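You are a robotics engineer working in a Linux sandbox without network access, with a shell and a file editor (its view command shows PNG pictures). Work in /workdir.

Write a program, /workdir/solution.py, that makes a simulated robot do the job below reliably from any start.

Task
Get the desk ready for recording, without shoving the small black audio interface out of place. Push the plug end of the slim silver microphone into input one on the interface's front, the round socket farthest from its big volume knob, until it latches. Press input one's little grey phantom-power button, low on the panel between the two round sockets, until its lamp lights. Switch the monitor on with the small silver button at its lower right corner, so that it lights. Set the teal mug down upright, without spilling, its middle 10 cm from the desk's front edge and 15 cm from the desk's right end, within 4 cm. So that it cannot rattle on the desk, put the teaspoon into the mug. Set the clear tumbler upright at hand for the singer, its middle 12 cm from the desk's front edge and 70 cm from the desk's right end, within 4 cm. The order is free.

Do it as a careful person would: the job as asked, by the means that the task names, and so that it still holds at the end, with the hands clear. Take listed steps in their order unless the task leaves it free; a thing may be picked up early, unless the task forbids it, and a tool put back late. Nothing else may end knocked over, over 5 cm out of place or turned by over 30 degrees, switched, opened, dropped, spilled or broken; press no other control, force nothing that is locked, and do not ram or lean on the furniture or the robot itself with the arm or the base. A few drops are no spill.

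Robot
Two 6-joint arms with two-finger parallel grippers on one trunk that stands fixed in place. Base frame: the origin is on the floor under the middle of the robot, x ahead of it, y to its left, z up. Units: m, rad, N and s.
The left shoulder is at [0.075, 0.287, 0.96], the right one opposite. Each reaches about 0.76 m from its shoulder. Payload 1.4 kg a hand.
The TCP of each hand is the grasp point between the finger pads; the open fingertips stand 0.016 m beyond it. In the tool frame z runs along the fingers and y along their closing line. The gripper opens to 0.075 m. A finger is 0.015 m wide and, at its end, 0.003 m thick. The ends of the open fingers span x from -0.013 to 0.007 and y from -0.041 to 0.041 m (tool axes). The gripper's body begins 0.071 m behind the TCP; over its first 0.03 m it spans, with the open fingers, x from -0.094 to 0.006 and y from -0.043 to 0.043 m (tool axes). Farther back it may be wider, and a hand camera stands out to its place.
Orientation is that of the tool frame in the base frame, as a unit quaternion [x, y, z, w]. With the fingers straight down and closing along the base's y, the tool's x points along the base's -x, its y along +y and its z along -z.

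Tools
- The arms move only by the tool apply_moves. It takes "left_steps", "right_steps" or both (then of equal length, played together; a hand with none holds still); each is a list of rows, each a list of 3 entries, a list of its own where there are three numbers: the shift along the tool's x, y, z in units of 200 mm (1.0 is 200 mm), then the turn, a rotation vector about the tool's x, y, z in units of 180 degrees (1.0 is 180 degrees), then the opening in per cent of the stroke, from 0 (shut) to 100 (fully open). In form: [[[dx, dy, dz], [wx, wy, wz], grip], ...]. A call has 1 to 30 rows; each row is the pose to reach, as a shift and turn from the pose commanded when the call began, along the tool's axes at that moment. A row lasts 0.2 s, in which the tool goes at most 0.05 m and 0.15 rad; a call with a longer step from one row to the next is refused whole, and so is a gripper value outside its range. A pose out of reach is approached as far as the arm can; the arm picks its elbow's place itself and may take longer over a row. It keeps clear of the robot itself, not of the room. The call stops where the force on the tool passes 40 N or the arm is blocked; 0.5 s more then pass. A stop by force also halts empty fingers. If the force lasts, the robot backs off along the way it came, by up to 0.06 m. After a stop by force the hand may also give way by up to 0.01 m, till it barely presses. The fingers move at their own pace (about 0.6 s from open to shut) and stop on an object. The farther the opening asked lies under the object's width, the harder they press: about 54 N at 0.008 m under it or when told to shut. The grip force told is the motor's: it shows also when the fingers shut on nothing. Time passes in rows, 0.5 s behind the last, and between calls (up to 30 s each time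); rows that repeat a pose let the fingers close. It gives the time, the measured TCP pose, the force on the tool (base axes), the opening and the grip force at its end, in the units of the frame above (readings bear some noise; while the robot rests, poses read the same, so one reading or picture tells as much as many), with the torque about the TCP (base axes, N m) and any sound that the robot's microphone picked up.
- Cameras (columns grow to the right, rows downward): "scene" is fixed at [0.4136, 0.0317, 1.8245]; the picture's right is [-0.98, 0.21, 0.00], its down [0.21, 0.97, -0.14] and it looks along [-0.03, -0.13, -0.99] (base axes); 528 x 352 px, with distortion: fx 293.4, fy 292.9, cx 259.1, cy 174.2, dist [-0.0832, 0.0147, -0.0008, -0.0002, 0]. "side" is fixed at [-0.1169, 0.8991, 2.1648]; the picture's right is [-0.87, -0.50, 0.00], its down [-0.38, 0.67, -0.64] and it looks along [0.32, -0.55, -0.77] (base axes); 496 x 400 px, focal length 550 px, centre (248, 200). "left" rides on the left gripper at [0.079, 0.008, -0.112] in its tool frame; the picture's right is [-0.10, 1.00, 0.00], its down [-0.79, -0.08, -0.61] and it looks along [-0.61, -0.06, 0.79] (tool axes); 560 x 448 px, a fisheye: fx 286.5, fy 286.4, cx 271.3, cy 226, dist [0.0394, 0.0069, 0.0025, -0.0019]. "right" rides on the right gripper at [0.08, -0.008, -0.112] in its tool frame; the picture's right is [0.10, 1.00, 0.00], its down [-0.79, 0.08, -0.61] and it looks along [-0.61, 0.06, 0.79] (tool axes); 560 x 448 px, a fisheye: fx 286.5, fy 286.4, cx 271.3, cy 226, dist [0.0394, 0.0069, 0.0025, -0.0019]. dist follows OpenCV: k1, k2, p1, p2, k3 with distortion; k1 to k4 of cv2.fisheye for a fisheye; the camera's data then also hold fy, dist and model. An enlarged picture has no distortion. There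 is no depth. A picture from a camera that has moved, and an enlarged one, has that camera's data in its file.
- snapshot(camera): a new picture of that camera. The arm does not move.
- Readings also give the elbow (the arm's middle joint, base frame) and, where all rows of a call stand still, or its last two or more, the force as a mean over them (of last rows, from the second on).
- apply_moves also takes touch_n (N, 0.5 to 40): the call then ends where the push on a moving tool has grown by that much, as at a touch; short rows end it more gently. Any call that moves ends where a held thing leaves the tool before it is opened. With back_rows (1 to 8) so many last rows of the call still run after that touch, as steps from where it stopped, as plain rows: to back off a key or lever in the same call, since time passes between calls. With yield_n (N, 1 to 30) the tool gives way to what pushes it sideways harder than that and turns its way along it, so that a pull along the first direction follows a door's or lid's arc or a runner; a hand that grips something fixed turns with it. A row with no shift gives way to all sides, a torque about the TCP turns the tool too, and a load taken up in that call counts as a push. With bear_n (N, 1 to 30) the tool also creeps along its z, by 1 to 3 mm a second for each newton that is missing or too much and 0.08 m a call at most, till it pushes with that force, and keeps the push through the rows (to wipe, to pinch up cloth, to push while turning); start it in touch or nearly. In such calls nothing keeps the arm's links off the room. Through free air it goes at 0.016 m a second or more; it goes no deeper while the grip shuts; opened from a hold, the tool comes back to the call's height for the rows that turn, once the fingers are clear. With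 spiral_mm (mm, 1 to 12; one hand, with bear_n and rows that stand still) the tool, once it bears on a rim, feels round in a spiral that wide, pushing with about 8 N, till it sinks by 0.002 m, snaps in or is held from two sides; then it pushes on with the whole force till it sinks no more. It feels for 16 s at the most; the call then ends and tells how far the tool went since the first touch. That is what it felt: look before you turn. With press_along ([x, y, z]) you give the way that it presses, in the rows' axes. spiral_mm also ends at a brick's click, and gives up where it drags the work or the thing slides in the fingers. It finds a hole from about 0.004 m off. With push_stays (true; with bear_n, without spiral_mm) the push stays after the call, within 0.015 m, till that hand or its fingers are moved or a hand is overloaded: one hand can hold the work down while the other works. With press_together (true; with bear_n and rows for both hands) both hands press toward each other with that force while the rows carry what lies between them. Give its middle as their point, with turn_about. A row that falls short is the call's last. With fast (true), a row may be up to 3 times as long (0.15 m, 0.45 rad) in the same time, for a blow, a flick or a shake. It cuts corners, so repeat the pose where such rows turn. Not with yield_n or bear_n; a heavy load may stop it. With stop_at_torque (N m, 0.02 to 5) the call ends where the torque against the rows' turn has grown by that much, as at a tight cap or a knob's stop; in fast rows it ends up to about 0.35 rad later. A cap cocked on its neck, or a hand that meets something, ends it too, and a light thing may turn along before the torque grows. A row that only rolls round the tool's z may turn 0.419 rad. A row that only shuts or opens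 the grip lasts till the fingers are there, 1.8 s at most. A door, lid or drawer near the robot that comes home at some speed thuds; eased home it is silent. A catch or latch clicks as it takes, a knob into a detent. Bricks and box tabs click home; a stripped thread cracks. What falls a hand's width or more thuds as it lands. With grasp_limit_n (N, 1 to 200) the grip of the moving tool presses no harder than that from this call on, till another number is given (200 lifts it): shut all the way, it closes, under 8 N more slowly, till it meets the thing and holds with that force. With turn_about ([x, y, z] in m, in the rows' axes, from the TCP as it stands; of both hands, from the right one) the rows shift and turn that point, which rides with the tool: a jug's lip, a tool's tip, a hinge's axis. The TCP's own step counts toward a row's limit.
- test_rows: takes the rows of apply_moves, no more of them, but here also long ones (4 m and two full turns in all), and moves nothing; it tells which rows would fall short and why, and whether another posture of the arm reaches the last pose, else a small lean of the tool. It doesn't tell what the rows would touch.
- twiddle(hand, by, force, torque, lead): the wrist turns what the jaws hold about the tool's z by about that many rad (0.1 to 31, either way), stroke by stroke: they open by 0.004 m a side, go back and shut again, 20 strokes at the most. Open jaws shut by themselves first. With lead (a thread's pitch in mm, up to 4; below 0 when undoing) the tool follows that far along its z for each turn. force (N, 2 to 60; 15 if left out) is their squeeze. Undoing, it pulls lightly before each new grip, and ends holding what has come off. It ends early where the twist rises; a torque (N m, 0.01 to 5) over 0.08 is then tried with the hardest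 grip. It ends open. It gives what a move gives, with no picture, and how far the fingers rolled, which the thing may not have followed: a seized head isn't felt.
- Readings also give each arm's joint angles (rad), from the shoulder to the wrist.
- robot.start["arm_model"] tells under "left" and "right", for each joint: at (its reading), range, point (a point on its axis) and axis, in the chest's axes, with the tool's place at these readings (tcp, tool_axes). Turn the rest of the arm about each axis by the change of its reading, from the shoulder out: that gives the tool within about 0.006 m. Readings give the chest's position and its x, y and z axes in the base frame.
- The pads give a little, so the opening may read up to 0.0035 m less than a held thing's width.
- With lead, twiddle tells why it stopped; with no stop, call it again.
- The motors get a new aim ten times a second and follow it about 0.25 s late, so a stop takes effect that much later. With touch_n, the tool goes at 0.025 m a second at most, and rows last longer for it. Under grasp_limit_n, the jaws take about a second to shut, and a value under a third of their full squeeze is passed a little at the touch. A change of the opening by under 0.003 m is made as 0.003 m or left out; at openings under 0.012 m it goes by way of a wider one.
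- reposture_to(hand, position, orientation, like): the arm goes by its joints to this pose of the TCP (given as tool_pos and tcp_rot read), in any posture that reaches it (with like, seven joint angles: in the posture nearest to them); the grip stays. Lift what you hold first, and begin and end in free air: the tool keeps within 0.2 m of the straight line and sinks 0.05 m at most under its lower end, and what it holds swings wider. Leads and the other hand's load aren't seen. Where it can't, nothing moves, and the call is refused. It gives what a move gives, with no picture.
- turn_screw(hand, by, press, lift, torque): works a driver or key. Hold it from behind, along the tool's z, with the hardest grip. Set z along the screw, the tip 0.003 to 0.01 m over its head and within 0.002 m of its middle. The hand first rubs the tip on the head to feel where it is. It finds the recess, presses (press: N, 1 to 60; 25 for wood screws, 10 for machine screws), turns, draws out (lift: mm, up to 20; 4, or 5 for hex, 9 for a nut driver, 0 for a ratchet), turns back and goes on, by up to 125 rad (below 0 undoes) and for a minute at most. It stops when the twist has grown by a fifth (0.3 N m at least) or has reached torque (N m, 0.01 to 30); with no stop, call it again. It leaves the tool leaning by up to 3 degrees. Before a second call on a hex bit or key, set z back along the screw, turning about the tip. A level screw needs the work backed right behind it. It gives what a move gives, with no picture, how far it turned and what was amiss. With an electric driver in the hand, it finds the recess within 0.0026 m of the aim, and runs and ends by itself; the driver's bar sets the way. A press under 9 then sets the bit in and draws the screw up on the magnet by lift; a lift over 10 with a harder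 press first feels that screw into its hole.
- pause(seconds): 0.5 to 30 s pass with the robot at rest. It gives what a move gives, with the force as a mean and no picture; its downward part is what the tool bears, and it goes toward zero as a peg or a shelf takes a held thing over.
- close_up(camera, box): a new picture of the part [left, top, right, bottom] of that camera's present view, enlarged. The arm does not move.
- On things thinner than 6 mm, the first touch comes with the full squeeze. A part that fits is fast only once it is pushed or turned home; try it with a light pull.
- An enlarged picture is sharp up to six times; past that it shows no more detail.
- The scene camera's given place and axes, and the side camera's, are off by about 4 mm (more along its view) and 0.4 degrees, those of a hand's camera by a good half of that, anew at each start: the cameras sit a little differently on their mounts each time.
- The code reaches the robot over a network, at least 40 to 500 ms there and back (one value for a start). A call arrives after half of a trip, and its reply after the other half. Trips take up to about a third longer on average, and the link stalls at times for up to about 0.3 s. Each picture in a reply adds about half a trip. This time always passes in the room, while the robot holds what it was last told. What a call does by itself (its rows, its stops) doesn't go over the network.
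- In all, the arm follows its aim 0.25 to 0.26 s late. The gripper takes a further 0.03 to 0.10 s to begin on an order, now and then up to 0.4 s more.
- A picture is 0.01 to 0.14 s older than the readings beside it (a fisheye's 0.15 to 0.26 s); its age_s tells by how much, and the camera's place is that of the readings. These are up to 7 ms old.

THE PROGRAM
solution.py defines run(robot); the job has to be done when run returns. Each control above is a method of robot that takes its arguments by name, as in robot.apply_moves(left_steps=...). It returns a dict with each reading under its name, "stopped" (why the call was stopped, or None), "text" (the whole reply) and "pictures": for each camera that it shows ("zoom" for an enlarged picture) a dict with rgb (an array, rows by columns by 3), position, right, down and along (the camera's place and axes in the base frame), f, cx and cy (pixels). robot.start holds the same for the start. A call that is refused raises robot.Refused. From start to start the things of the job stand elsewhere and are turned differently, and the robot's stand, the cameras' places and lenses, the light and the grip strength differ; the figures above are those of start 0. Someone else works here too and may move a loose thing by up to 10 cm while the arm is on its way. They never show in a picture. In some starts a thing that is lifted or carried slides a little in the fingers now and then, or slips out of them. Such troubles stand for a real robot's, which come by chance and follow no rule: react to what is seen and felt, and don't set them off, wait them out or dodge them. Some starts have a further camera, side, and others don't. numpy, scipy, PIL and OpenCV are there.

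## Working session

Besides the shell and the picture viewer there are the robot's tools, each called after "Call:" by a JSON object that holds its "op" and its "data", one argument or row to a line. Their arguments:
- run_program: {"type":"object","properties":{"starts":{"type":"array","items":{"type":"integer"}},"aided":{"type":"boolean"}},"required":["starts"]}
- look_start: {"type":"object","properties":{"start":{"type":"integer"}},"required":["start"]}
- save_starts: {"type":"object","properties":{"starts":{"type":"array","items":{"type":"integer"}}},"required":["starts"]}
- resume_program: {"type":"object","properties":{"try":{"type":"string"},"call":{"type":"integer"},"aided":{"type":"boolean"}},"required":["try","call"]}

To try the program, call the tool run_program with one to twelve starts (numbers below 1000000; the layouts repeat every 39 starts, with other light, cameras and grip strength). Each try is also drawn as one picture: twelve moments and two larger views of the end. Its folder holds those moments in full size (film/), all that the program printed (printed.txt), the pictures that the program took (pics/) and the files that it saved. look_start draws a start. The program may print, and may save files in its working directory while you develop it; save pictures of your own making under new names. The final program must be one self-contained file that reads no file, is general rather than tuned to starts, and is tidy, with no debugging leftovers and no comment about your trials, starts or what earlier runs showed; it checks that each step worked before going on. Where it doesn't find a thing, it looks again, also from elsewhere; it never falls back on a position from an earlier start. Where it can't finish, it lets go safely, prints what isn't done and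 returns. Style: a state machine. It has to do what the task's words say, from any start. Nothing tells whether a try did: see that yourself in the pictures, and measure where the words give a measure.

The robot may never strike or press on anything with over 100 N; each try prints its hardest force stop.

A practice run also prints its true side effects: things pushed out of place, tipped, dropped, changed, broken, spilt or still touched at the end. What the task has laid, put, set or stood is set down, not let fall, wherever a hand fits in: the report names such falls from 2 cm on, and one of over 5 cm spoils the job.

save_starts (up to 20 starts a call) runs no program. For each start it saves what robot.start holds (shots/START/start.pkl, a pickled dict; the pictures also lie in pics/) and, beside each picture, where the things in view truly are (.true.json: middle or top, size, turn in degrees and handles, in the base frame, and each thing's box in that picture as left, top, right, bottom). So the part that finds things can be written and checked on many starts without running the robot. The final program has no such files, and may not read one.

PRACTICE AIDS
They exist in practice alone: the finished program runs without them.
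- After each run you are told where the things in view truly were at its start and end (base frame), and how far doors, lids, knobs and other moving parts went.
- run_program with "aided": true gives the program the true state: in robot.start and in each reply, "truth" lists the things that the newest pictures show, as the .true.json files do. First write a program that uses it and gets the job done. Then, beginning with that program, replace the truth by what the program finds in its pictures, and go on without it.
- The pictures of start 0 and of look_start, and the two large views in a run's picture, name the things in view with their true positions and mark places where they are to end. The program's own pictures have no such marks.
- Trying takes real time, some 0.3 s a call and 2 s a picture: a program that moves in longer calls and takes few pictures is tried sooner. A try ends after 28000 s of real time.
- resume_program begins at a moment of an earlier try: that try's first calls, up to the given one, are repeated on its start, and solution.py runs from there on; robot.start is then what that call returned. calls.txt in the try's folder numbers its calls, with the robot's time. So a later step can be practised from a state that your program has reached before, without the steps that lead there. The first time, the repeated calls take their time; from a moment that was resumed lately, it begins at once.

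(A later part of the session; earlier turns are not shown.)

Call:
{"op": "run_program", "data": {
  "starts": [0,3,4,13,27,30,33,37,8,16,5,7],
  "aided": true
}}

```text
start 0: the program ran to its end; ended at 131 s after 38 calls; force stops 0; side effects: none; picture: runs/063_start0/film.png
truly, at the start (base frame, m): audio interface middle [0.555, -0.057, 0.761], turned -84.0 degrees; mug middle [0.394, -0.339, 0.775], turned 103.0 degrees; desk front top [0.385, 0.25, 0.728], turned -90.0 degrees; teaspoon middle [0.336, -0.147, 0.735], turned 14.0 degrees; tumbler middle [0.449, 0.307, 0.774], turned -91.0 degrees; condenser microphone middle [0.332, 0.2, 0.738], turned -90.0 degrees; input one gain knob middle [0.48, 0.003, 0.78], turned to 0.0 degrees (shut 0.0, open 270.0); input two gain knob middle [0.484, -0.04, 0.781], turned to 0.0 degrees (shut 0.0, open 270.0); monitor mix knob middle [0.487, -0.059, 0.78], turned to 135.0 degrees (shut 0.0, open 270.0); main volume knob middle [0.492, -0.129, 0.776], turned to 45.0 degrees (shut 0.0, open 270.0); memory card middle [0.546, 0.182, 0.729], turned -78.0 degrees; headphone volume knob middle [0.497, -0.158, 0.783], turned to 0.0 degrees (shut 0.0, open 270.0); headphone plug middle [0.502, -0.158, 0.755], turned -84.0 degrees
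truly, at the end (base frame, m): audio interface middle [0.545, -0.049, 0.752], turned -89.0 degrees; input one phantom power button middle [0.477, 0.016, 0.741], slid to -0.0 (shut 0.0, open 0.002); mug middle [0.394, -0.339, 0.775], turned 103.0 degrees; desk front top [0.385, 0.25, 0.728], turned -90.0 degrees; teaspoon middle [0.336, -0.147, 0.735], turned 14.0 degrees; tumbler middle [0.449, 0.307, 0.774], turned -91.0 degrees; input two release tab middle [0.474, -0.005, 0.767], turned to -0.0 degrees (shut 0.0, open 30.0); input two gain knob middle [0.473, -0.027, 0.76], turned to 0.0 degrees (shut 0.0, open 270.0); monitor mix knob middle [0.474, -0.046, 0.759], turned to 135.0 degrees (shut 0.0, open 270.0); input one gain knob middle [0.472, 0.016, 0.759], turned to 0.0 degrees (shut 0.0, open 270.0); input one release tab middle [0.473, 0.038, 0.766], turned to -0.0 degrees (shut 0.0, open 30.0); main volume knob middle [0.474, -0.117, 0.755], turned to 45.0 degrees (shut 0.0, open 270.0); headphone volume knob middle [0.475, -0.146, 0.762], turned to 0.0 degrees (shut 0.0, open 270.0); headphone plug middle [0.487, -0.137, 0.741], turned -90.0 degrees; memory card middle [0.546, 0.182, 0.729], turned -78.0 degrees; usb stick middle [0.629, 0.178, 0.732], turned -105.0 degrees
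truly, parts that move: input one gain knob turns from 0 (shut) to 270 (open) degrees: 0 at the start, 0 to 0 on the way, 0 at the end; input two gain knob turns from 0 (shut) to 270 (open) degrees: 0 at the start, 0 to 0 on the way, 0 at the end; monitor mix knob turns from 0 (shut) to 270 (open) degrees: 135 at the start, 135 to 135 on the way, 135 at the end; main volume knob turns from 0 (shut) to 270 (open) degrees: 45 at the start, 45 to 45 on the way, 45 at the end; headphone volume knob turns from 0 (shut) to 270 (open) degrees: 0 at the start, 0 to 0 on the way, 0 at the end; monitor power button slides from 0 (shut) to 2 (open) mm: -0 at the start, -0 to -0 on the way, -0 at the end; input two release tab turns from 0 (shut) to 30 (open) degrees: -0 at the start, -0 to -0 on the way, -0 at the end; input one release tab turns from 0 (shut) to 30 (open) degrees: -0 at the start, -0 to -0 on the way, -0 at the end

start 3: the program ran to its end; ended at 351 s after 63 calls; force stops 0; side effects: none; picture: runs/063_start3/film.png
truly, at the start (base frame, m): audio interface middle [0.555, -0.057, 0.761], turned -84.0 degrees; mug middle [0.483, -0.253, 0.775], turned -113.0 degrees; desk front top [0.385, 0.25, 0.728], turned -90.0 degrees; teaspoon middle [0.317, -0.22, 0.735], turned -112.0 degrees; tumbler middle [0.419, 0.319, 0.774], turned 52.0 degrees; condenser microphone middle [0.332, 0.2, 0.738], turned -90.0 degrees; input one gain knob middle [0.48, 0.003, 0.78], turned to 0.0 degrees (shut 0.0, open 270.0); input two gain knob middle [0.484, -0.04, 0.781], turned to 0.0 degrees (shut 0.0, open 270.0); monitor mix knob middle [0.487, -0.059, 0.78], turned to 135.0 degrees (shut 0.0, open 270.0); memory card middle [0.546,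 0.182, 0.729], turned -78.0 degrees; enter key middle [0.584, 0.24, 0.736], slid to -0.0 (shut 0.0, open 0.002); keypad point key middle [0.584, 0.258, 0.736], slid to -0.0 (shut 0.0, open 0.002); main volume knob middle [0.492, -0.129, 0.776], turned to 45.0 degrees (shut 0.0, open 270.0); keypad zero key middle [0.583, 0.284, 0.736], slid to -0.0 (shut 0.0, open 0.002); keypad equals key middle [0.603, 0.241, 0.738], slid to -0.0 (shut 0.0, open 0.002); keypad three key middle [0.603, 0.258, 0.738], slid to -0.0 (shut 0.0, open 0.002)
truly, at the end (base frame, m): audio interface middle [0.556, -0.058, 0.761], turned -84.0 degrees; input one phantom power button middle [0.483, 0.001, 0.762], slid to -0.0 (shut 0.0, open 0.002); mug middle [0.483, -0.253, 0.775], turned -113.0 degrees; desk front top [0.385, 0.25, 0.728], turned -90.0 degrees; teaspoon middle [0.317, -0.22, 0.735], turned -112.0 degrees; tumbler middle [0.419, 0.319, 0.774], turned 52.0 degrees; monitor mix knob middle [0.487, -0.06, 0.78], turned to 135.0 degrees (shut 0.0, open 270.0); input two gain knob middle [0.485, -0.041, 0.781], turned to 0.0 degrees (shut 0.0, open 270.0); input two release tab middle [0.485, -0.02, 0.788], turned to -0.0 degrees (shut 0.0, open 30.0); input two phantom power button middle [0.487, -0.041, 0.763], slid to -0.0 (shut 0.0, open 0.002); input one gain knob middle [0.48, 0.001, 0.78], turned to 0.0 degrees (shut 0.0, open 270.0); input one release tab middle [0.48, 0.023, 0.787], turned to -0.0 degrees (shut 0.0, open 30.0); main volume knob middle [0.493, -0.131, 0.776], turned to 45.0 degrees (shut 0.0, open 270.0); headphone volume knob middle [0.497, -0.16, 0.783], turned to 0.0 degrees (shut 0.0, open 270.0); headphone plug middle [0.503, -0.159, 0.755],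 turned -84.0 degrees; memory card middle [0.546, 0.182, 0.729], turned -78.0 degrees
truly, parts that move: input one gain knob turns from 0 (shut) to 270 (open) degrees: 0 at the start, 0 to 0 on the way, 0 at the end; input two gain knob turns from 0 (shut) to 270 (open) degrees: 0 at the start, 0 to 0 on the way, 0 at the end; monitor mix knob turns from 0 (shut) to 270 (open) degrees: 135 at the start, 135 to 135 on the way, 135 at the end; enter key slides from 0 (shut) to 2 (open) mm: -0 at the start, -0 to -0 on the way, -0 at the end; keypad point key slides from 0 (shut) to 2 (open) mm: -0 at the start, -0 to -0 on the way, -0 at the end; main volume knob turns from 0 (shut) to 270 (open) degrees: 45 at the start, 45 to 45 on the way, 45 at the end; keypad zero key slides from 0 (shut) to 2 (open) mm: -0 at the start, -0 to -0 on the way, -0 at the end; keypad equals key slides from 0 (shut) to 2 (open) mm: -0 at the start, -0 to -0 on the way, -0 at the end

start 4: the program ran to its end; ended at 383 s after 66 calls; force stops 0; side effects: none; picture: runs/063_start4/film.png
truly, at the start (base frame, m): audio interface middle [0.555, -0.057, 0.761], turned -84.0 degrees; mug middle [0.429, -0.234, 0.775], turned -149.0 degrees; desk front top [0.385, 0.25, 0.728], turned -90.0 degrees; teaspoon middle [0.315, -0.277, 0.735], turned 86.0 degrees; tumbler middle [0.484, 0.251, 0.774], turned -27.0 degrees; condenser microphone middle [0.332, 0.2, 0.738], turned -90.0 degrees; headphone volume knob middle [0.497, -0.158, 0.783], turned to 0.0 degrees (shut 0.0, open 270.0); main volume knob middle [0.492, -0.129, 0.776], turned to 45.0 degrees (shut 0.0, open 270.0); monitor mix knob middle [0.487, -0.059, 0.78], turned to 135.0 degrees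 (shut 0.0, open 270.0); input two gain knob middle [0.484, -0.04, 0.781], turned to 0.0 degrees (shut 0.0, open 270.0); headphone plug middle [0.502, -0.158, 0.755], turned -84.0 degrees; memory card middle [0.546, 0.182, 0.729], turned -78.0 degrees; enter key middle [0.584, 0.24, 0.736], slid to -0.0 (shut 0.0, open 0.002); keypad point key middle [0.584, 0.258, 0.736], slid to -0.0 (shut 0.0, open 0.002); keypad zero key middle [0.583, 0.284, 0.736], slid to -0.0 (shut 0.0, open 0.002); keypad equals key middle [0.603, 0.241, 0.738], slid to -0.0 (shut 0.0, open 0.002)
truly, at the end (base frame, m): audio interface middle [0.559, -0.061, 0.761], turned -82.0 degrees; mug middle [0.429, -0.234, 0.775], turned -149.0 degrees; desk front top [0.385, 0.25, 0.728], turned -90.0 degrees; teaspoon middle [0.315, -0.277, 0.735], turned 86.0 degrees; tumbler middle [0.484, 0.251, 0.774], turned -27.0 degrees; input two release tab middle [0.487, -0.025, 0.788], turned to -0.0 degrees (shut 0.0, open 30.0); input two gain knob middle [0.488, -0.046, 0.78], turned to 0.0 degrees (shut 0.0, open 270.0); monitor mix knob middle [0.491, -0.065, 0.78], turned to 135.0 degrees (shut 0.0, open 270.0); input one gain knob middle [0.482, -0.003, 0.779], turned to 0.0 degrees (shut 0.0, open 270.0); input two phantom power button middle [0.49, -0.046, 0.762], slid to -0.0 (shut 0.0, open 0.002); input one release tab middle [0.481, 0.018, 0.787], turned to -0.0 degrees (shut 0.0, open 30.0); main volume knob middle [0.499, -0.135, 0.775], turned to 45.0 degrees (shut 0.0, open 270.0); headphone volume knob middle [0.504, -0.164, 0.783], turned to 0.0 degrees (shut 0.0, open 270.0); headphone plug middle [0.511, -0.162, 0.754], turned -84.0 degrees; memory card middle [0.546, 0.182,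 0.729], turned -78.0 degrees; usb stick middle [0.629, 0.178, 0.732], turned -105.0 degrees
truly, parts that move: headphone volume knob turns from 0 (shut) to 270 (open) degrees: 0 at the start, 0 to 0 on the way, 0 at the end; main volume knob turns from 0 (shut) to 270 (open) degrees: 45 at the start, 45 to 45 on the way, 45 at the end; monitor mix knob turns from 0 (shut) to 270 (open) degrees: 135 at the start, 135 to 135 on the way, 135 at the end; input two gain knob turns from 0 (shut) to 270 (open) degrees: 0 at the start, 0 to 0 on the way, 0 at the end; enter key slides from 0 (shut) to 2 (open) mm: -0 at the start, -0 to -0 on the way, -0 at the end; keypad point key slides from 0 (shut) to 2 (open) mm: -0 at the start, -0 to -0 on the way, -0 at the end; keypad zero key slides from 0 (shut) to 2 (open) mm: -0 at the start, -0 to -0 on the way, -0 at the end; keypad equals key slides from 0 (shut) to 2 (open) mm: -0 at the start, -0 to -0 on the way, -0 at the end

start 13: the program ran to its end; ended at 372 s after 64 calls; force stops 0; side effects: none; picture: runs/063_start13/film.png
truly, at the start (base frame, m): audio interface middle [0.555, -0.057, 0.761], turned -84.0 degrees; mug middle [0.419, -0.352, 0.775], turned 156.0 degrees; desk front top [0.385, 0.25, 0.728], turned -90.0 degrees; teaspoon middle [0.323, -0.232, 0.735], turned 153.0 degrees; tumbler middle [0.495, 0.368, 0.774], turned -2.0 degrees; condenser microphone middle [0.332, 0.2, 0.738], turned -90.0 degrees; input one gain knob middle [0.48, 0.003, 0.78], turned to 0.0 degrees (shut 0.0, open 270.0); input two gain knob middle [0.484, -0.04, 0.781], turned to 0.0 degrees (shut 0.0, open 270.0); monitor mix knob middle [0.487, -0.058, 0.78], turned to 135.0 degrees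 (shut 0.0, open 270.0); main volume knob middle [0.492, -0.129, 0.776], turned to 45.0 degrees (shut 0.0, open 270.0); memory card middle [0.546, 0.182, 0.729], turned -78.0 degrees; headphone plug middle [0.502, -0.158, 0.755], turned -84.0 degrees
truly, at the end (base frame, m): audio interface middle [0.556, -0.057, 0.761], turned -84.0 degrees; mug middle [0.419, -0.352, 0.775], turned 156.0 degrees; desk front top [0.385, 0.25, 0.728], turned -90.0 degrees; teaspoon middle [0.323, -0.232, 0.735], turned 153.0 degrees; tumbler middle [0.495, 0.368, 0.774], turned -2.0 degrees; input two release tab middle [0.485, -0.019, 0.788], turned to -0.0 degrees (shut 0.0, open 30.0); input two gain knob middle [0.485, -0.04, 0.781], turned to 0.0 degrees (shut 0.0, open 270.0); input one gain knob middle [0.481, 0.003, 0.78], turned to 0.0 degrees (shut 0.0, open 270.0); monitor mix knob middle [0.487, -0.059, 0.78], turned to 135.0 degrees (shut 0.0, open 270.0); input one release tab middle [0.481, 0.024, 0.787], turned to -0.0 degrees (shut 0.0, open 30.0); main volume knob middle [0.493, -0.13, 0.776], turned to 45.0 degrees (shut 0.0, open 270.0); headphone volume knob middle [0.497, -0.159, 0.783], turned to 0.0 degrees (shut 0.0, open 270.0); headphone plug middle [0.503, -0.158, 0.755], turned -85.0 degrees; memory card middle [0.546, 0.182, 0.729], turned -78.0 degrees; usb stick middle [0.629, 0.178, 0.732], turned -105.0 degrees; enter key middle [0.584, 0.241, 0.736], slid to -0.0 (shut 0.0, open 0.002)
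truly, parts that move: input one gain knob turns from 0 (shut) to 270 (open) degrees: 0 at the start, 0 to 0 on the way, 0 at the end; input two gain knob turns from 0 (shut) to 270 (open) degrees: 0 at the start, 0 to 0 on the way, 0 at the end; monitor mix knob turns from 0 (shut) to 270 (open) degrees: 135 at the start, 135 to 135 on the way, 135 at the end; main volume knob turns from 0 (shut) to 270 (open) degrees: 45 at the start, 45 to 45 on the way, 45 at the end; input two release tab turns from 0 (shut) to 30 (open) degrees: -0 at the start, -0 to -0 on the way, -0 at the end; input one release tab turns from 0 (shut) to 30 (open) degrees: -0 at the start, -0 to -0 on the way, -0 at the end; headphone volume knob turns from 0 (shut) to 270 (open) degrees: 0 at the start, 0 to 0 on the way, 0 at the end; enter key slides from 0 (shut) to 2 (open) mm: -0 at the start, -0 to -0 on the way, -0 at the end

start 27: the program ran to its end; ended at 356 s after 66 calls; force stops 0; side effects: none; picture: runs/063_start27/film.png
truly, at the start (base frame, m): audio interface middle [0.555, -0.057, 0.761], turned -84.0 degrees; mug middle [0.419, -0.328, 0.775], turned -145.0 degrees; desk front top [0.385, 0.25, 0.728], turned -90.0 degrees; teaspoon middle [0.314, -0.057, 0.735], turned 164.0 degrees; tumbler middle [0.458, 0.39, 0.774], turned -168.0 degrees; condenser microphone middle [0.332, 0.2, 0.738], turned -90.0 degrees; headphone volume knob middle [0.497, -0.158, 0.783], turned to 0.0 degrees (shut 0.0, open 270.0); main volume knob middle [0.492, -0.129, 0.776], turned to 45.0 degrees (shut 0.0, open 270.0); monitor mix knob middle [0.487, -0.059, 0.78], turned to 135.0 degrees (shut 0.0, open 270.0); input two gain knob middle [0.484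, -0.04, 0.781], turned to 0.0 degrees (shut 0.0, open 270.0); headphone plug middle [0.502, -0.158, 0.755], turned -84.0 degrees; memory card middle [0.546, 0.182, 0.729], turned -78.0 degrees; enter key middle [0.584, 0.24, 0.736], slid to -0.0 (shut 0.0, open 0.002); keypad point key middle [0.584, 0.258, 0.736], slid to -0.0 (shut 0.0, open 0.002); keypad zero key middle [0.583, 0.284, 0.736], slid to -0.0 (shut 0.0, open 0.002); keypad equals key middle [0.603, 0.241, 0.738], slid to -0.0 (shut 0.0, open 0.002)
truly, at the end (base frame, m): audio interface middle [0.556, -0.059, 0.761], turned -84.0 degrees; mug middle [0.419, -0.328, 0.775], turned -145.0 degrees; desk front top [0.385, 0.25, 0.728], turned -90.0 degrees; teaspoon middle [0.314, -0.057, 0.735], turned 164.0 degrees; tumbler middle [0.458, 0.39, 0.774], turned -168.0 degrees; input two release tab middle [0.485, -0.021, 0.788], turned to -0.0 degrees (shut 0.0, open 30.0); input two gain knob middle [0.485, -0.042, 0.781], turned to 0.0 degrees (shut 0.0, open 270.0); input one gain knob middle [0.48, 0.001, 0.78], turned to 0.0 degrees (shut 0.0, open 270.0); monitor mix knob middle [0.487, -0.061, 0.78], turned to 135.0 degrees (shut 0.0, open 270.0); input two phantom power button middle [0.487, -0.042, 0.762], slid to -0.0 (shut 0.0, open 0.002); input one release tab middle [0.48, 0.022, 0.787], turned to -0.0 degrees (shut 0.0, open 30.0); main volume knob middle [0.493, -0.132, 0.775], turned to 45.0 degrees (shut 0.0, open 270.0); headphone volume knob middle [0.497, -0.16, 0.783], turned to 0.0 degrees (shut 0.0, open 270.0); headphone plug middle [0.503, -0.159, 0.755], turned -85.0 degrees; memory card middle [0.546, 0.182, 0.729], turned -78.0 degrees; usb stick middle [0.629, 0.178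, 0.732], turned -105.0 degrees
truly, parts that move: headphone volume knob turns from 0 (shut) to 270 (open) degrees: 0 at the start, 0 to 0 on the way, 0 at the end; main volume knob turns from 0 (shut) to 270 (open) degrees: 45 at the start, 45 to 45 on the way, 45 at the end; monitor mix knob turns from 0 (shut) to 270 (open) degrees: 135 at the start, 135 to 135 on the way, 135 at the end; input two gain knob turns from 0 (shut) to 270 (open) degrees: 0 at the start, 0 to 0 on the way, 0 at the end; enter key slides from 0 (shut) to 2 (open) mm: -0 at the start, -0 to -0 on the way, -0 at the end; keypad point key slides from 0 (shut) to 2 (open) mm: -0 at the start, -0 to -0 on the way, -0 at the end; keypad zero key slides from 0 (shut) to 2 (open) mm: -0 at the start, -0 to -0 on the way, -0 at the end; keypad equals key slides from 0 (shut) to 2 (open) mm: -0 at the start, -0 to -0 on the way, -0 at the end

start 30: the program ran to its end; ended at 362 s after 62 calls; force stops 0; side effects: none; picture: runs/063_start30/film.png
truly, at the start (base frame, m): audio interface middle [0.555, -0.007, 0.761], turned -84.0 degrees; mug middle [0.449, -0.194, 0.775], turned -37.0 degrees; desk front top [0.385, 0.3, 0.728], turned -90.0 degrees; teaspoon middle [0.348, -0.033, 0.735], turned -120.0 degrees; tumbler middle [0.429, 0.323, 0.774], turned 171.0 degrees; condenser microphone middle [0.332, 0.25, 0.738], turned -90.0 degrees; input one gain knob middle [0.48, 0.053, 0.78], turned to 0.0 degrees (shut 0.0, open 270.0); input two gain knob middle [0.484, 0.01, 0.781], turned to 0.0 degrees (shut 0.0, open 270.0); monitor mix knob middle [0.487, -0.009, 0.78], turned to 135.0 degrees (shut 0.0, open 270.0); memory card middle [0.546, 0.232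, 0.729], turned -78.0 degrees; main volume knob middle [0.492, -0.079, 0.776], turned to 45.0 degrees (shut 0.0, open 270.0); headphone volume knob middle [0.497, -0.108, 0.783], turned to 0.0 degrees (shut 0.0, open 270.0); enter key middle [0.584, 0.29, 0.736], slid to -0.0 (shut 0.0, open 0.002); keypad point key middle [0.584, 0.308, 0.736], slid to -0.0 (shut 0.0, open 0.002); headphone plug middle [0.502, -0.108, 0.755], turned -84.0 degrees; keypad equals key middle [0.603, 0.291, 0.738], slid to -0.0 (shut 0.0, open 0.002)
truly, at the end (base frame, m): audio interface middle [0.556, -0.008, 0.761], turned -84.0 degrees; input one phantom power button middle [0.482, 0.051, 0.762], slid to -0.0 (shut 0.0, open 0.002); mug middle [0.449, -0.194, 0.775], turned -37.0 degrees; desk front top [0.385, 0.3, 0.728], turned -90.0 degrees; teaspoon middle [0.348, -0.033, 0.735], turned -120.0 degrees; tumbler middle [0.429, 0.323, 0.774], turned 171.0 degrees; input two gain knob middle [0.485, 0.008, 0.78], turned to 0.0 degrees (shut 0.0, open 270.0); monitor mix knob middle [0.487, -0.01, 0.78], turned to 135.0 degrees (shut 0.0, open 270.0); input two release tab middle [0.485, 0.03, 0.788], turned to -0.0 degrees (shut 0.0, open 30.0); input two phantom power button middle [0.487, 0.008, 0.762], slid to -0.0 (shut 0.0, open 0.002); input one gain knob middle [0.48, 0.051, 0.78], turned to 0.0 degrees (shut 0.0, open 270.0); input one release tab middle [0.48, 0.072, 0.787], turned to -0.0 degrees (shut 0.0, open 30.0); main volume knob middle [0.493, -0.081, 0.775], turned to 45.0 degrees (shut 0.0, open 270.0); headphone volume knob middle [0.498, -0.11, 0.783], turned to 0.0 degrees (shut 0.0, open 270.0); headphone plug middle [0.503, -0.109, 0.755], turned -84.0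 degrees; memory card middle [0.546, 0.232, 0.729], turned -78.0 degrees
truly, parts that move: input one gain knob turns from 0 (shut) to 270 (open) degrees: 0 at the start, 0 to 0 on the way, 0 at the end; input two gain knob turns from 0 (shut) to 270 (open) degrees: 0 at the start, 0 to 0 on the way, 0 at the end; monitor mix knob turns from 0 (shut) to 270 (open) degrees: 135 at the start, 135 to 135 on the way, 135 at the end; main volume knob turns from 0 (shut) to 270 (open) degrees: 45 at the start, 45 to 45 on the way, 45 at the end; headphone volume knob turns from 0 (shut) to 270 (open) degrees: 0 at the start, 0 to 0 on the way, 0 at the end; enter key slides from 0 (shut) to 2 (open) mm: -0 at the start, -0 to -0 on the way, -0 at the end; keypad point key slides from 0 (shut) to 2 (open) mm: -0 at the start, -0 to -0 on the way, -0 at the end; keypad equals key slides from 0 (shut) to 2 (open) mm: -0 at the start, -0 to -0 on the way, -0 at the end

start 33: the program ran to its end; ended at 370 s after 64 calls; force stops 0; side effects: none; picture: runs/063_start33/film.png
truly, at the start (base frame, m): audio interface middle [0.555, -0.007, 0.761], turned -84.0 degrees; mug middle [0.428, -0.191, 0.775], turned -117.0 degrees; desk front top [0.385, 0.3, 0.728], turned -90.0 degrees; teaspoon middle [0.414, 0.007, 0.735], turned 82.0 degrees; tumbler middle [0.441, 0.456, 0.774], turned -131.0 degrees; condenser microphone middle [0.332, 0.25, 0.738], turned -90.0 degrees; input one gain knob middle [0.48, 0.053, 0.78], turned to 0.0 degrees (shut 0.0, open 270.0); monitor mix knob middle [0.487, -0.009, 0.78], turned to 135.0 degrees (shut 0.0, open 270.0); input two gain knob middle [0.484, 0.01, 0.781], turned to 0.0 degrees (shut 0.0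, open 270.0); main volume knob middle [0.492, -0.079, 0.776], turned to 45.0 degrees (shut 0.0, open 270.0); headphone volume knob middle [0.497, -0.108, 0.783], turned to 0.0 degrees (shut 0.0, open 270.0); headphone plug middle [0.502, -0.108, 0.755], turned -84.0 degrees; memory card middle [0.546, 0.232, 0.729], turned -78.0 degrees; enter key middle [0.584, 0.29, 0.736], slid to -0.0 (shut 0.0, open 0.002); keypad point key middle [0.584, 0.308, 0.736], slid to -0.0 (shut 0.0, open 0.002); keypad equals key middle [0.603, 0.291, 0.738], slid to -0.0 (shut 0.0, open 0.002)
truly, at the end (base frame, m): audio interface middle [0.555, -0.007, 0.761], turned -83.0 degrees; mug middle [0.428, -0.191, 0.775], turned -117.0 degrees; desk front top [0.385, 0.3, 0.728], turned -90.0 degrees; teaspoon middle [0.414, 0.007, 0.735], turned 82.0 degrees; tumbler middle [0.441, 0.456, 0.774], turned -131.0 degrees; monitor mix knob middle [0.486, -0.01, 0.78], turned to 135.0 degrees (shut 0.0, open 270.0); input two gain knob middle [0.484, 0.009, 0.78], turned to 0.0 degrees (shut 0.0, open 270.0); input two release tab middle [0.483, 0.03, 0.788], turned to -0.0 degrees (shut 0.0, open 30.0); input two phantom power button middle [0.486, 0.009, 0.762], slid to -0.0 (shut 0.0, open 0.002); input one gain knob middle [0.479, 0.052, 0.78], turned to 0.0 degrees (shut 0.0, open 270.0); input one release tab middle [0.478, 0.073, 0.787], turned to -0.0 degrees (shut 0.0, open 30.0); main volume knob middle [0.492, -0.081, 0.775], turned to 45.0 degrees (shut 0.0, open 270.0); headphone volume knob middle [0.497, -0.109, 0.783], turned to 0.0 degrees (shut 0.0, open 270.0); headphone plug middle [0.503, -0.11, 0.755], turned -83.0 degrees; memory card middle [0.546, 0.232, 0.729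], turned -78.0 degrees; headphone cord middle [0.772, -0.059, 0.731]
truly, parts that move: input one gain knob turns from 0 (shut) to 270 (open) degrees: 0 at the start, 0 to 0 on the way, 0 at the end; monitor mix knob turns from 0 (shut) to 270 (open) degrees: 135 at the start, 135 to 135 on the way, 135 at the end; input two gain knob turns from 0 (shut) to 270 (open) degrees: 0 at the start, 0 to 0 on the way, 0 at the end; main volume knob turns from 0 (shut) to 270 (open) degrees: 45 at the start, 45 to 45 on the way, 45 at the end; headphone volume knob turns from 0 (shut) to 270 (open) degrees: 0 at the start, 0 to 0 on the way, 0 at the end; enter key slides from 0 (shut) to 2 (open) mm: -0 at the start, -0 to -0 on the way, -0 at the end; keypad point key slides from 0 (shut) to 2 (open) mm: -0 at the start, -0 to -0 on the way, -0 at the end; keypad equals key slides from 0 (shut) to 2 (open) mm: -0 at the start, -0 to -0 on the way, -0 at the end

start 37: the program ran to its end; ended at 251 s after 52 calls; force stops 0; side effects: none; picture: runs/063_start37/film.png
truly, at the start (base frame, m): audio interface middle [0.555, -0.007, 0.761], turned -84.0 degrees; mug middle [0.483, -0.299, 0.775], turned 27.0 degrees; desk front top [0.385, 0.3, 0.728], turned -90.0 degrees; teaspoon middle [0.357, -0.148, 0.735], turned -23.0 degrees; tumbler middle [0.496, 0.41, 0.774], turned -156.0 degrees; condenser microphone middle [0.332, 0.25, 0.738], turned -90.0 degrees; input one gain knob middle [0.48, 0.053, 0.78], turned to 0.0 degrees (shut 0.0, open 270.0); input two gain knob middle [0.484, 0.01, 0.781], turned to 0.0 degrees (shut 0.0, open 270.0); headphone volume knob middle [0.497, -0.108, 0.783], turned to 0.0 degrees (shut 0.0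, open 270.0); main volume knob middle [0.492, -0.079, 0.776], turned to 45.0 degrees (shut 0.0, open 270.0); monitor mix knob middle [0.487, -0.009, 0.78], turned to 135.0 degrees (shut 0.0, open 270.0); headphone plug middle [0.502, -0.108, 0.755], turned -84.0 degrees; memory card middle [0.546, 0.232, 0.729], turned -78.0 degrees; enter key middle [0.584, 0.29, 0.736], slid to -0.0 (shut 0.0, open 0.002); keypad point key middle [0.584, 0.308, 0.736], slid to -0.0 (shut 0.0, open 0.002); keypad equals key middle [0.603, 0.291, 0.738], slid to -0.0 (shut 0.0, open 0.002)
truly, at the end (base frame, m): audio interface middle [0.55, -0.007, 0.751], turned -85.0 degrees; input one phantom power button middle [0.478, 0.054, 0.741], slid to -0.0 (shut 0.0, open 0.002); mug middle [0.483, -0.299, 0.775], turned 27.0 degrees; desk front top [0.385, 0.3, 0.728], turned -90.0 degrees; teaspoon middle [0.357, -0.148, 0.735], turned -23.0 degrees; tumbler middle [0.496, 0.41, 0.774], turned -156.0 degrees; input two release tab middle [0.476, 0.032, 0.767], turned to -0.0 degrees (shut 0.0, open 30.0); input two gain knob middle [0.477, 0.011, 0.76], turned to 0.0 degrees (shut 0.0, open 270.0); input one gain knob middle [0.473, 0.053, 0.759], turned to 0.0 degrees (shut 0.0, open 270.0); monitor mix knob middle [0.479, -0.008, 0.759], turned to 135.0 degrees (shut 0.0, open 270.0); input one release tab middle [0.472, 0.075, 0.766], turned to -0.0 degrees (shut 0.0, open 30.0); main volume knob middle [0.485, -0.079, 0.754], turned to 45.0 degrees (shut 0.0, open 270.0); headphone volume knob middle [0.488, -0.108, 0.762], turned to 0.0 degrees (shut 0.0, open 270.0); headphone plug middle [0.5, -0.117, 0.742], turned -84.0 degrees; memory card middle [0.546, 0.232, 0.729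], turned -78.0 degrees; usb stick middle [0.629, 0.228, 0.732], turned -105.0 degrees
truly, parts that move: input one gain knob turns from 0 (shut) to 270 (open) degrees: 0 at the start, 0 to 0 on the way, 0 at the end; input two gain knob turns from 0 (shut) to 270 (open) degrees: 0 at the start, 0 to 0 on the way, 0 at the end; headphone volume knob turns from 0 (shut) to 270 (open) degrees: 0 at the start, 0 to 0 on the way, 0 at the end; main volume knob turns from 0 (shut) to 270 (open) degrees: 45 at the start, 45 to 45 on the way, 45 at the end; monitor mix knob turns from 0 (shut) to 270 (open) degrees: 135 at the start, 135 to 135 on the way, 135 at the end; enter key slides from 0 (shut) to 2 (open) mm: -0 at the start, -0 to -0 on the way, -0 at the end; keypad point key slides from 0 (shut) to 2 (open) mm: -0 at the start, -0 to -0 on the way, -0 at the end; keypad equals key slides from 0 (shut) to 2 (open) mm: -0 at the start, -0 to -0 on the way, -0 at the end

start 8: the program ran to its end; ended at 130 s after 38 calls; force stops 0; side effects: none; picture: runs/063_start8/film.png
truly, at the start (base frame, m): audio interface middle [0.555, -0.107, 0.761], turned -84.0 degrees; mug middle [0.441, -0.293, 0.775], turned -76.0 degrees; desk front top [0.385, 0.2, 0.728], turned -90.0 degrees; teaspoon middle [0.318, -0.211, 0.735], turned -98.0 degrees; tumbler middle [0.416, 0.321, 0.774], turned 134.0 degrees; condenser microphone middle [0.332, 0.15, 0.738], turned -90.0 degrees; monitor mix knob middle [0.487, -0.109, 0.78], turned to 135.0 degrees (shut 0.0, open 270.0); input two gain knob middle [0.484, -0.09, 0.781], turned to 0.0 degrees (shut 0.0, open 270.0); main volume knob middle [0.492, -0.179, 0.776], turned to 45.0 degrees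 (shut 0.0, open 270.0); input one gain knob middle [0.48, -0.047, 0.78], turned to 0.0 degrees (shut 0.0, open 270.0); headphone volume knob middle [0.497, -0.208, 0.783], turned to 0.0 degrees (shut 0.0, open 270.0); headphone plug middle [0.502, -0.208, 0.755], turned -84.0 degrees; memory card middle [0.546, 0.132, 0.729], turned -78.0 degrees; right speaker power switch middle [0.72, -0.183, 1.109], turned to -11.0 degrees (shut -11.0, open 11.0); enter key middle [0.584, 0.19, 0.736], slid to -0.0 (shut 0.0, open 0.002); keypad point key middle [0.584, 0.208, 0.736], slid to -0.0 (shut 0.0, open 0.002)
truly, at the end (base frame, m): audio interface middle [0.548, -0.106, 0.751], turned -86.0 degrees; input one phantom power button middle [0.477, -0.044, 0.741], slid to -0.0 (shut 0.0, open 0.002); mug middle [0.441, -0.293, 0.775], turned -76.0 degrees; desk front top [0.385, 0.2, 0.728], turned -90.0 degrees; teaspoon middle [0.318, -0.211, 0.735], turned -98.0 degrees; tumbler middle [0.416, 0.321, 0.774], turned 134.0 degrees; input two release tab middle [0.475, -0.066, 0.767], turned to -0.0 degrees (shut 0.0, open 30.0); input two gain knob middle [0.475, -0.087, 0.76], turned to 0.0 degrees (shut 0.0, open 270.0); monitor mix knob middle [0.477, -0.106, 0.759], turned to 135.0 degrees (shut 0.0, open 270.0); input one gain knob middle [0.472, -0.044, 0.759], turned to 0.0 degrees (shut 0.0, open 270.0); input one release tab middle [0.471, -0.023, 0.766], turned to -0.0 degrees (shut 0.0, open 30.0); main volume knob middle [0.481, -0.177, 0.754], turned to 45.0 degrees (shut 0.0, open 270.0); headphone volume knob middle [0.484, -0.205, 0.762], turned to 0.0 degrees (shut 0.0, open 270.0); headphone plug middle [0.496, -0.214, 0.742], turned -86.0 degrees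; memory card middle [0.546, 0.132, 0.729], turned -78.0 degrees; usb stick middle [0.629, 0.128, 0.732], turned -105.0 degrees
truly, parts that move: monitor mix knob turns from 0 (shut) to 270 (open) degrees: 135 at the start, 135 to 135 on the way, 135 at the end; input two gain knob turns from 0 (shut) to 270 (open) degrees: 0 at the start, 0 to 0 on the way, 0 at the end; main volume knob turns from 0 (shut) to 270 (open) degrees: 45 at the start, 45 to 45 on the way, 45 at the end; input one gain knob turns from 0 (shut) to 270 (open) degrees: 0 at the start, 0 to 0 on the way, 0 at the end; headphone volume knob turns from 0 (shut) to 270 (open) degrees: 0 at the start, 0 to 0 on the way, 0 at the end; right speaker power switch turns from -11 (shut) to 11 (open) degrees: -11 at the start, -11 to -11 on the way, -11 at the end; enter key slides from 0 (shut) to 2 (open) mm: -0 at the start, -0 to -0 on the way, -0 at the end; keypad point key slides from 0 (shut) to 2 (open) mm: -0 at the start, -0 to -0 on the way, -0 at the end

start 16: the program ran to its end; ended at 373 s after 64 calls; force stops 0; side effects: none; picture: runs/063_start16/film.png
truly, at the start (base frame, m): audio interface middle [0.555, -0.107, 0.761], turned -84.0 degrees; mug middle [0.452, -0.349, 0.775], turned -132.0 degrees; desk front top [0.385, 0.2, 0.728], turned -90.0 degrees; teaspoon middle [0.331, -0.072, 0.735], turned 115.0 degrees; tumbler middle [0.491, 0.185, 0.774], turned -94.0 degrees; condenser microphone middle [0.332, 0.15, 0.738], turned -90.0 degrees; monitor mix knob middle [0.487, -0.109, 0.78], turned to 135.0 degrees (shut 0.0, open 270.0); headphone volume knob middle [0.497, -0.208, 0.783], turned to 0.0 degrees (shut 0.0, open 270.0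); main volume knob middle [0.492, -0.179, 0.776], turned to 45.0 degrees (shut 0.0, open 270.0); input two gain knob middle [0.484, -0.09, 0.781], turned to 0.0 degrees (shut 0.0, open 270.0); input one gain knob middle [0.48, -0.047, 0.78], turned to 0.0 degrees (shut 0.0, open 270.0); headphone plug middle [0.502, -0.208, 0.755], turned -84.0 degrees; memory card middle [0.546, 0.132, 0.729], turned -78.0 degrees; enter key middle [0.584, 0.19, 0.736], slid to -0.0 (shut 0.0, open 0.002); keypad point key middle [0.584, 0.208, 0.736], slid to -0.0 (shut 0.0, open 0.002); right speaker power switch middle [0.72, -0.183, 1.109], turned to -11.0 degrees (shut -11.0, open 11.0)
truly, at the end (base frame, m): audio interface middle [0.556, -0.109, 0.761], turned -84.0 degrees; input one phantom power button middle [0.483, -0.049, 0.762], slid to -0.0 (shut 0.0, open 0.002); mug middle [0.452, -0.349, 0.775], turned -132.0 degrees; desk front top [0.385, 0.2, 0.728], turned -90.0 degrees; teaspoon middle [0.331, -0.072, 0.735], turned 115.0 degrees; tumbler middle [0.491, 0.185, 0.774], turned -94.0 degrees; input two gain knob middle [0.485, -0.092, 0.78], turned to 0.0 degrees (shut 0.0, open 270.0); input two release tab middle [0.485, -0.07, 0.788], turned to -0.0 degrees (shut 0.0, open 30.0); monitor mix knob middle [0.487, -0.111, 0.78], turned to 135.0 degrees (shut 0.0, open 270.0); input two phantom power button middle [0.487, -0.092, 0.762], slid to -0.0 (shut 0.0, open 0.002); input one gain knob middle [0.48, -0.049, 0.78], turned to 0.0 degrees (shut 0.0, open 270.0); input one release tab middle [0.48, -0.028, 0.787], turned to -0.0 degrees (shut 0.0, open 30.0); main volume knob middle [0.493, -0.181, 0.775], turned to 45.0 degrees (shut 0.0, open 270.0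); headphone volume knob middle [0.498, -0.21, 0.783], turned to 0.0 degrees (shut 0.0, open 270.0); headphone plug middle [0.503, -0.209, 0.755], turned -84.0 degrees; memory card middle [0.546, 0.132, 0.729], turned -78.0 degrees
truly, parts that move: monitor mix knob turns from 0 (shut) to 270 (open) degrees: 135 at the start, 135 to 135 on the way, 135 at the end; headphone volume knob turns from 0 (shut) to 270 (open) degrees: 0 at the start, 0 to 0 on the way, 0 at the end; main volume knob turns from 0 (shut) to 270 (open) degrees: 45 at the start, 45 to 45 on the way, 45 at the end; input two gain knob turns from 0 (shut) to 270 (open) degrees: 0 at the start, 0 to 0 on the way, 0 at the end; input one gain knob turns from 0 (shut) to 270 (open) degrees: 0 at the start, 0 to 0 on the way, 0 at the end; enter key slides from 0 (shut) to 2 (open) mm: -0 at the start, -0 to -0 on the way, -0 at the end; keypad point key slides from 0 (shut) to 2 (open) mm: -0 at the start, -0 to -0 on the way, -0 at the end; right speaker power switch turns from -11 (shut) to 11 (open) degrees: -11 at the start, -11 to -11 on the way, -11 at the end

start 5: the program ran to its end; ended at 356 s after 64 calls; force stops 0; side effects: none; picture: runs/063_start5/film.png
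truly, at the start (base frame, m): audio interface middle [0.559, -0.061, 0.761], turned -79.0 degrees; mug middle [0.419, -0.274, 0.775], turned -62.0 degrees; desk front top [0.385, 0.25, 0.728], turned -90.0 degrees; teaspoon middle [0.413, -0.045, 0.735], turned -84.0 degrees; tumbler middle [0.533, 0.138, 0.775], turned 98.0 degrees; condenser microphone middle [0.332, 0.2, 0.738], turned -90.0 degrees; input two gain knob middle [0.487, -0.051, 0.78], turned to 0.0 degrees (shut 0.0, open 270.0); monitor mix knob middle [0.491, -0.069, 0.779], turned to 135.0 degrees (shut 0.0, open 270.0); input one gain knob middle [0.478, -0.008, 0.779], turned to 0.0 degrees (shut 0.0, open 270.0); main volume knob middle [0.503, -0.139, 0.776], turned to 45.0 degrees (shut 0.0, open 270.0); headphone volume knob middle [0.51, -0.167, 0.783], turned to 0.0 degrees (shut 0.0, open 270.0); headphone plug middle [0.515, -0.167, 0.755], turned -79.0 degrees; memory card middle [0.546, 0.182, 0.729], turned -78.0 degrees
truly, at the end (base frame, m): audio interface middle [0.56, -0.063, 0.761], turned -79.0 degrees; input one phantom power button middle [0.481, -0.011, 0.761], slid to -0.0 (shut 0.0, open 0.002); mug middle [0.419, -0.274, 0.775], turned -62.0 degrees; desk front top [0.385, 0.25, 0.728], turned -90.0 degrees; teaspoon middle [0.413, -0.045, 0.735], turned -84.0 degrees; tumbler middle [0.533, 0.138, 0.775], turned 98.0 degrees; input two release tab middle [0.486, -0.031, 0.787], turned to -0.0 degrees (shut 0.0, open 30.0); input two gain knob middle [0.487, -0.053, 0.78], turned to 0.0 degrees (shut 0.0, open 270.0); monitor mix knob middle [0.491, -0.071, 0.779], turned to 135.0 degrees (shut 0.0, open 270.0); input one gain knob middle [0.479, -0.011, 0.779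], turned to 0.0 degrees (shut 0.0, open 270.0); input two phantom power button middle [0.49, -0.053, 0.762], slid to -0.0 (shut 0.0, open 0.002); input one release tab middle [0.477, 0.011, 0.786], turned to -0.0 degrees (shut 0.0, open 30.0); main volume knob middle [0.503, -0.141, 0.775], turned to 45.0 degrees (shut 0.0, open 270.0); headphone volume knob middle [0.51, -0.169, 0.783], turned to 0.0 degrees (shut 0.0, open 270.0); headphone plug middle [0.516, -0.168, 0.755], turned -79.0 degrees; memory card middle [0.546, 0.182, 0.729], turned -78.0 degrees
truly, parts that move: input two gain knob turns from 0 (shut) to 270 (open) degrees: 0 at the start, 0 to 0 on the way, 0 at the end; monitor mix knob turns from 0 (shut) to 270 (open) degrees: 135 at the start, 135 to 135 on the way, 135 at the end; input one gain knob turns from 0 (shut) to 270 (open) degrees: 0 at the start, 0 to 0 on the way, 0 at the end; main volume knob turns from 0 (shut) to 270 (open) degrees: 45 at the start, 45 to 45 on the way, 45 at the end; headphone volume knob turns from 0 (shut) to 270 (open) degrees: 0 at the start, 0 to 0 on the way, 0 at the end; input two release tab turns from 0 (shut) to 30 (open) degrees: -0 at the start, -0 to -0 on the way, -0 at the end; input one release tab turns from 0 (shut) to 30 (open) degrees: -0 at the start, -0 to -0 on the way, -0 at the end; right speaker power switch turns from -11 (shut) to 11 (open) degrees: -11 at the start, -11 to -11 on the way, -11 at the end

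start 7: the program ran to its end; ended at 357 s after 65 calls; force stops 0; side effects: none; picture: runs/063_start7/film.png
truly, at the start (base frame, m): audio interface middle [0.559, -0.061, 0.761], turned -79.0 degrees; mug middle [0.506, -0.289, 0.775], turned -47.0 degrees; desk front top [0.385, 0.25, 0.728], turned -90.0 degrees; teaspoon middle [0.317, -0.234, 0.735], turned -100.0 degrees; tumbler middle [0.415, 0.312, 0.774], turned -25.0 degrees; condenser microphone middle [0.332, 0.2, 0.738], turned -90.0 degrees; monitor mix knob middle [0.491, -0.069, 0.779], turned to 135.0 degrees (shut 0.0, open 270.0); headphone volume knob middle [0.51, -0.167, 0.783], turned to 0.0 degrees (shut 0.0, open 270.0); main volume knob middle [0.503, -0.139, 0.776], turned to 45.0 degrees (shut 0.0, open 270.0); input two gain knob middle [0.487, -0.051, 0.78], turned to 0.0 degrees (shut 0.0, open 270.0); input one gain knob middle [0.478, -0.008, 0.779], turned to 0.0 degrees (shut 0.0, open 270.0); headphone plug middle [0.515, -0.167, 0.755], turned -79.0 degrees; memory card middle [0.546, 0.182, 0.729], turned -78.0 degrees; right speaker power switch middle [0.72, -0.133, 1.109], turned to -11.0 degrees (shut -11.0, open 11.0)
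truly, at the end (base frame, m): audio interface middle [0.553, -0.057, 0.751], turned -82.0 degrees; input one phantom power button middle [0.478, 0.0, 0.741], slid to -0.0 (shut 0.0, open 0.002); mug middle [0.506, -0.289, 0.775], turned -47.0 degrees; desk front top [0.385, 0.25, 0.728], turned -90.0 degrees; teaspoon middle [0.317, -0.234, 0.735], turned -100.0 degrees; tumbler middle [0.415, 0.312, 0.774], turned -25.0 degrees; input two release tab middle [0.477, -0.022, 0.767], turned to -0.0 degrees (shut 0.0, open 30.0); input two gain knob middle [0.479, -0.043, 0.76], turned to 0.0 degrees (shut 0.0, open 270.0); input one gain knob middle [0.473, -0.001, 0.759], turned to 0.0 degrees (shut 0.0, open 270.0); monitor mix knob middle [0.482, -0.062, 0.759], turned to 135.0 degrees (shut 0.0, open 270.0); input one release tab middle [0.471, 0.02, 0.766], turned to -0.0 degrees (shut 0.0, open 30.0); main volume knob middle [0.491, -0.132, 0.754], turned to 45.0 degrees (shut 0.0, open 270.0); headphone volume knob middle [0.496, -0.161, 0.762], turned to 0.0 degrees (shut 0.0, open 270.0); headphone plug middle [0.509, -0.169, 0.742], turned -83.0 degrees; memory card middle [0.546, 0.182, 0.729], turned -78.0 degrees; usb stick middle [0.629, 0.178, 0.732], turned -105.0 degrees
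truly, parts that move: monitor mix knob turns from 0 (shut) to 270 (open) degrees: 135 at the start, 135 to 135 on the way, 135 at the end; headphone volume knob turns from 0 (shut) to 270 (open) degrees: 0 at the start, 0 to 0 on the way, 0 at the end; main volume knob turns from 0 (shut) to 270 (open) degrees: 45 at the start, 45 to 45 on the way, 45 at the end; input two gain knob turns from 0 (shut) to 270 (open) degrees: 0 at the start, 0 to 0 on the way, 0 at the end; input one gain knob turns from 0 (shut) to 270 (open) degrees: 0 at the start, 0 to 0 on the way, 0 at the end; right speaker power switch turns from -11 (shut) to 11 (open) degrees: -11 at the start, -11 to -11 on the way, -11 at the end; input two release tab turns from 0 (shut) to 30 (open) degrees: -0 at the start, -0 to -0 on the way, -0 at the end; input one release tab turns from 0 (shut) to 30 (open) degrees: -0 at the start, -0 to -0 on the way, -0 at the end
```

```bash
cd /workdir; for d in runs/063_*; do echo $d $(grep -h "hold\|SETBACK" $d/notes.txt | cut -d' ' -f3-) $(grep -h RESULT $d/notes.txt| cut -d' ' -f4-); done
```

```text
runs/063_start0 hold 12.1 [-11.8 44.5 48.9] [-4.7 -1.6 11.3] <box [0.55, -0.054, 0.762] y-85.0 t90> A COL 80 <box [0.546, -0.052, 0.752] y-88.0 t90>
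runs/063_start13 hold 3 [-14.4 46.9 57.8] [-0.8 -0.8 4.5] <box [0.55, -0.054, 0.763] y-85.0 t90> D ok 320 <box [0.55, -0.054, 0.763] y-85.0 t90>
runs/063_start16 hold 13 [-33.9 18.5 52.9] [ 1.5 0.5 12.1] <box [0.55, -0.104, 0.762] y-84.0 t90> B ok 321 <box [0.551, -0.106, 0.762] y-84.0 t90>
runs/063_start27 hold 12.1 [-3.4 42.1 47.8] [ 0. 0.9 11.7] <box [0.55, -0.054, 0.762] y-84.0 t90> A ok 309 <box [0.55, -0.056, 0.762] y-85.0 t90>
runs/063_start3 hold 13 [-32.9 10.4 55.4] [ 0. 0.9 13.5] <box [0.55, -0.054, 0.762] y-84.0 t90> B ok 308 <box [0.551, -0.055, 0.762] y-85.0 t90>
runs/063_start30 hold 11.7 [-32.8 25.6 62.1] [ 1.1 0.4 12. ] <box [0.55, -0.004, 0.762] y-84.0 t90> B ok 316 <box [0.55, -0.005, 0.762] y-84.0 t90>
runs/063_start33 hold 10.3 [-3. 31.4 57. ] [-0.8 0.5 11.6] <box [0.554, -0.006, 0.761] y-84.0 t84> C ok 319 <box [0.553, -0.007, 0.761] y-83.0 t84>
runs/063_start37 hold 3 [-13.4 50.4 58.7] [3.9 1.2 4.9] <box [0.55, -0.004, 0.763] y-85.0 t90> D COL 206 <box [0.55, -0.007, 0.751] y-85.0 t90>
runs/063_start4 hold 11 [ 1.3 39.1 47.7] [-3.5 0.3 11.2] <box [0.55, -0.054, 0.762] y-84.0 t90> C ok 325 <box [0.55, -0.055, 0.762] y-85.0 t90>
runs/063_start5 hold 11.5 [-10.4 32.5 52.7] [-1.2 0. 12.4] <box [0.554, -0.059, 0.762] y-79.0 t90> C ok 310 <box [0.555, -0.061, 0.762] y-79.0 t90>
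runs/063_start7 hold 3 [-17.5 50.7 55.7] [1.7 0.2 3.6] <box [0.554, -0.059, 0.763] y-79.0 t90> D COL 310 <box [0.553, -0.057, 0.751] y-82.0 t90>
runs/063_start8 hold 13 [-12.7 48.2 48.7] [-2.9 -0.1 12.1] <box [0.55, -0.104, 0.762] y-84.0 t90> A COL 79 <box [0.548, -0.106, 0.751] y-86.0 t90>
```

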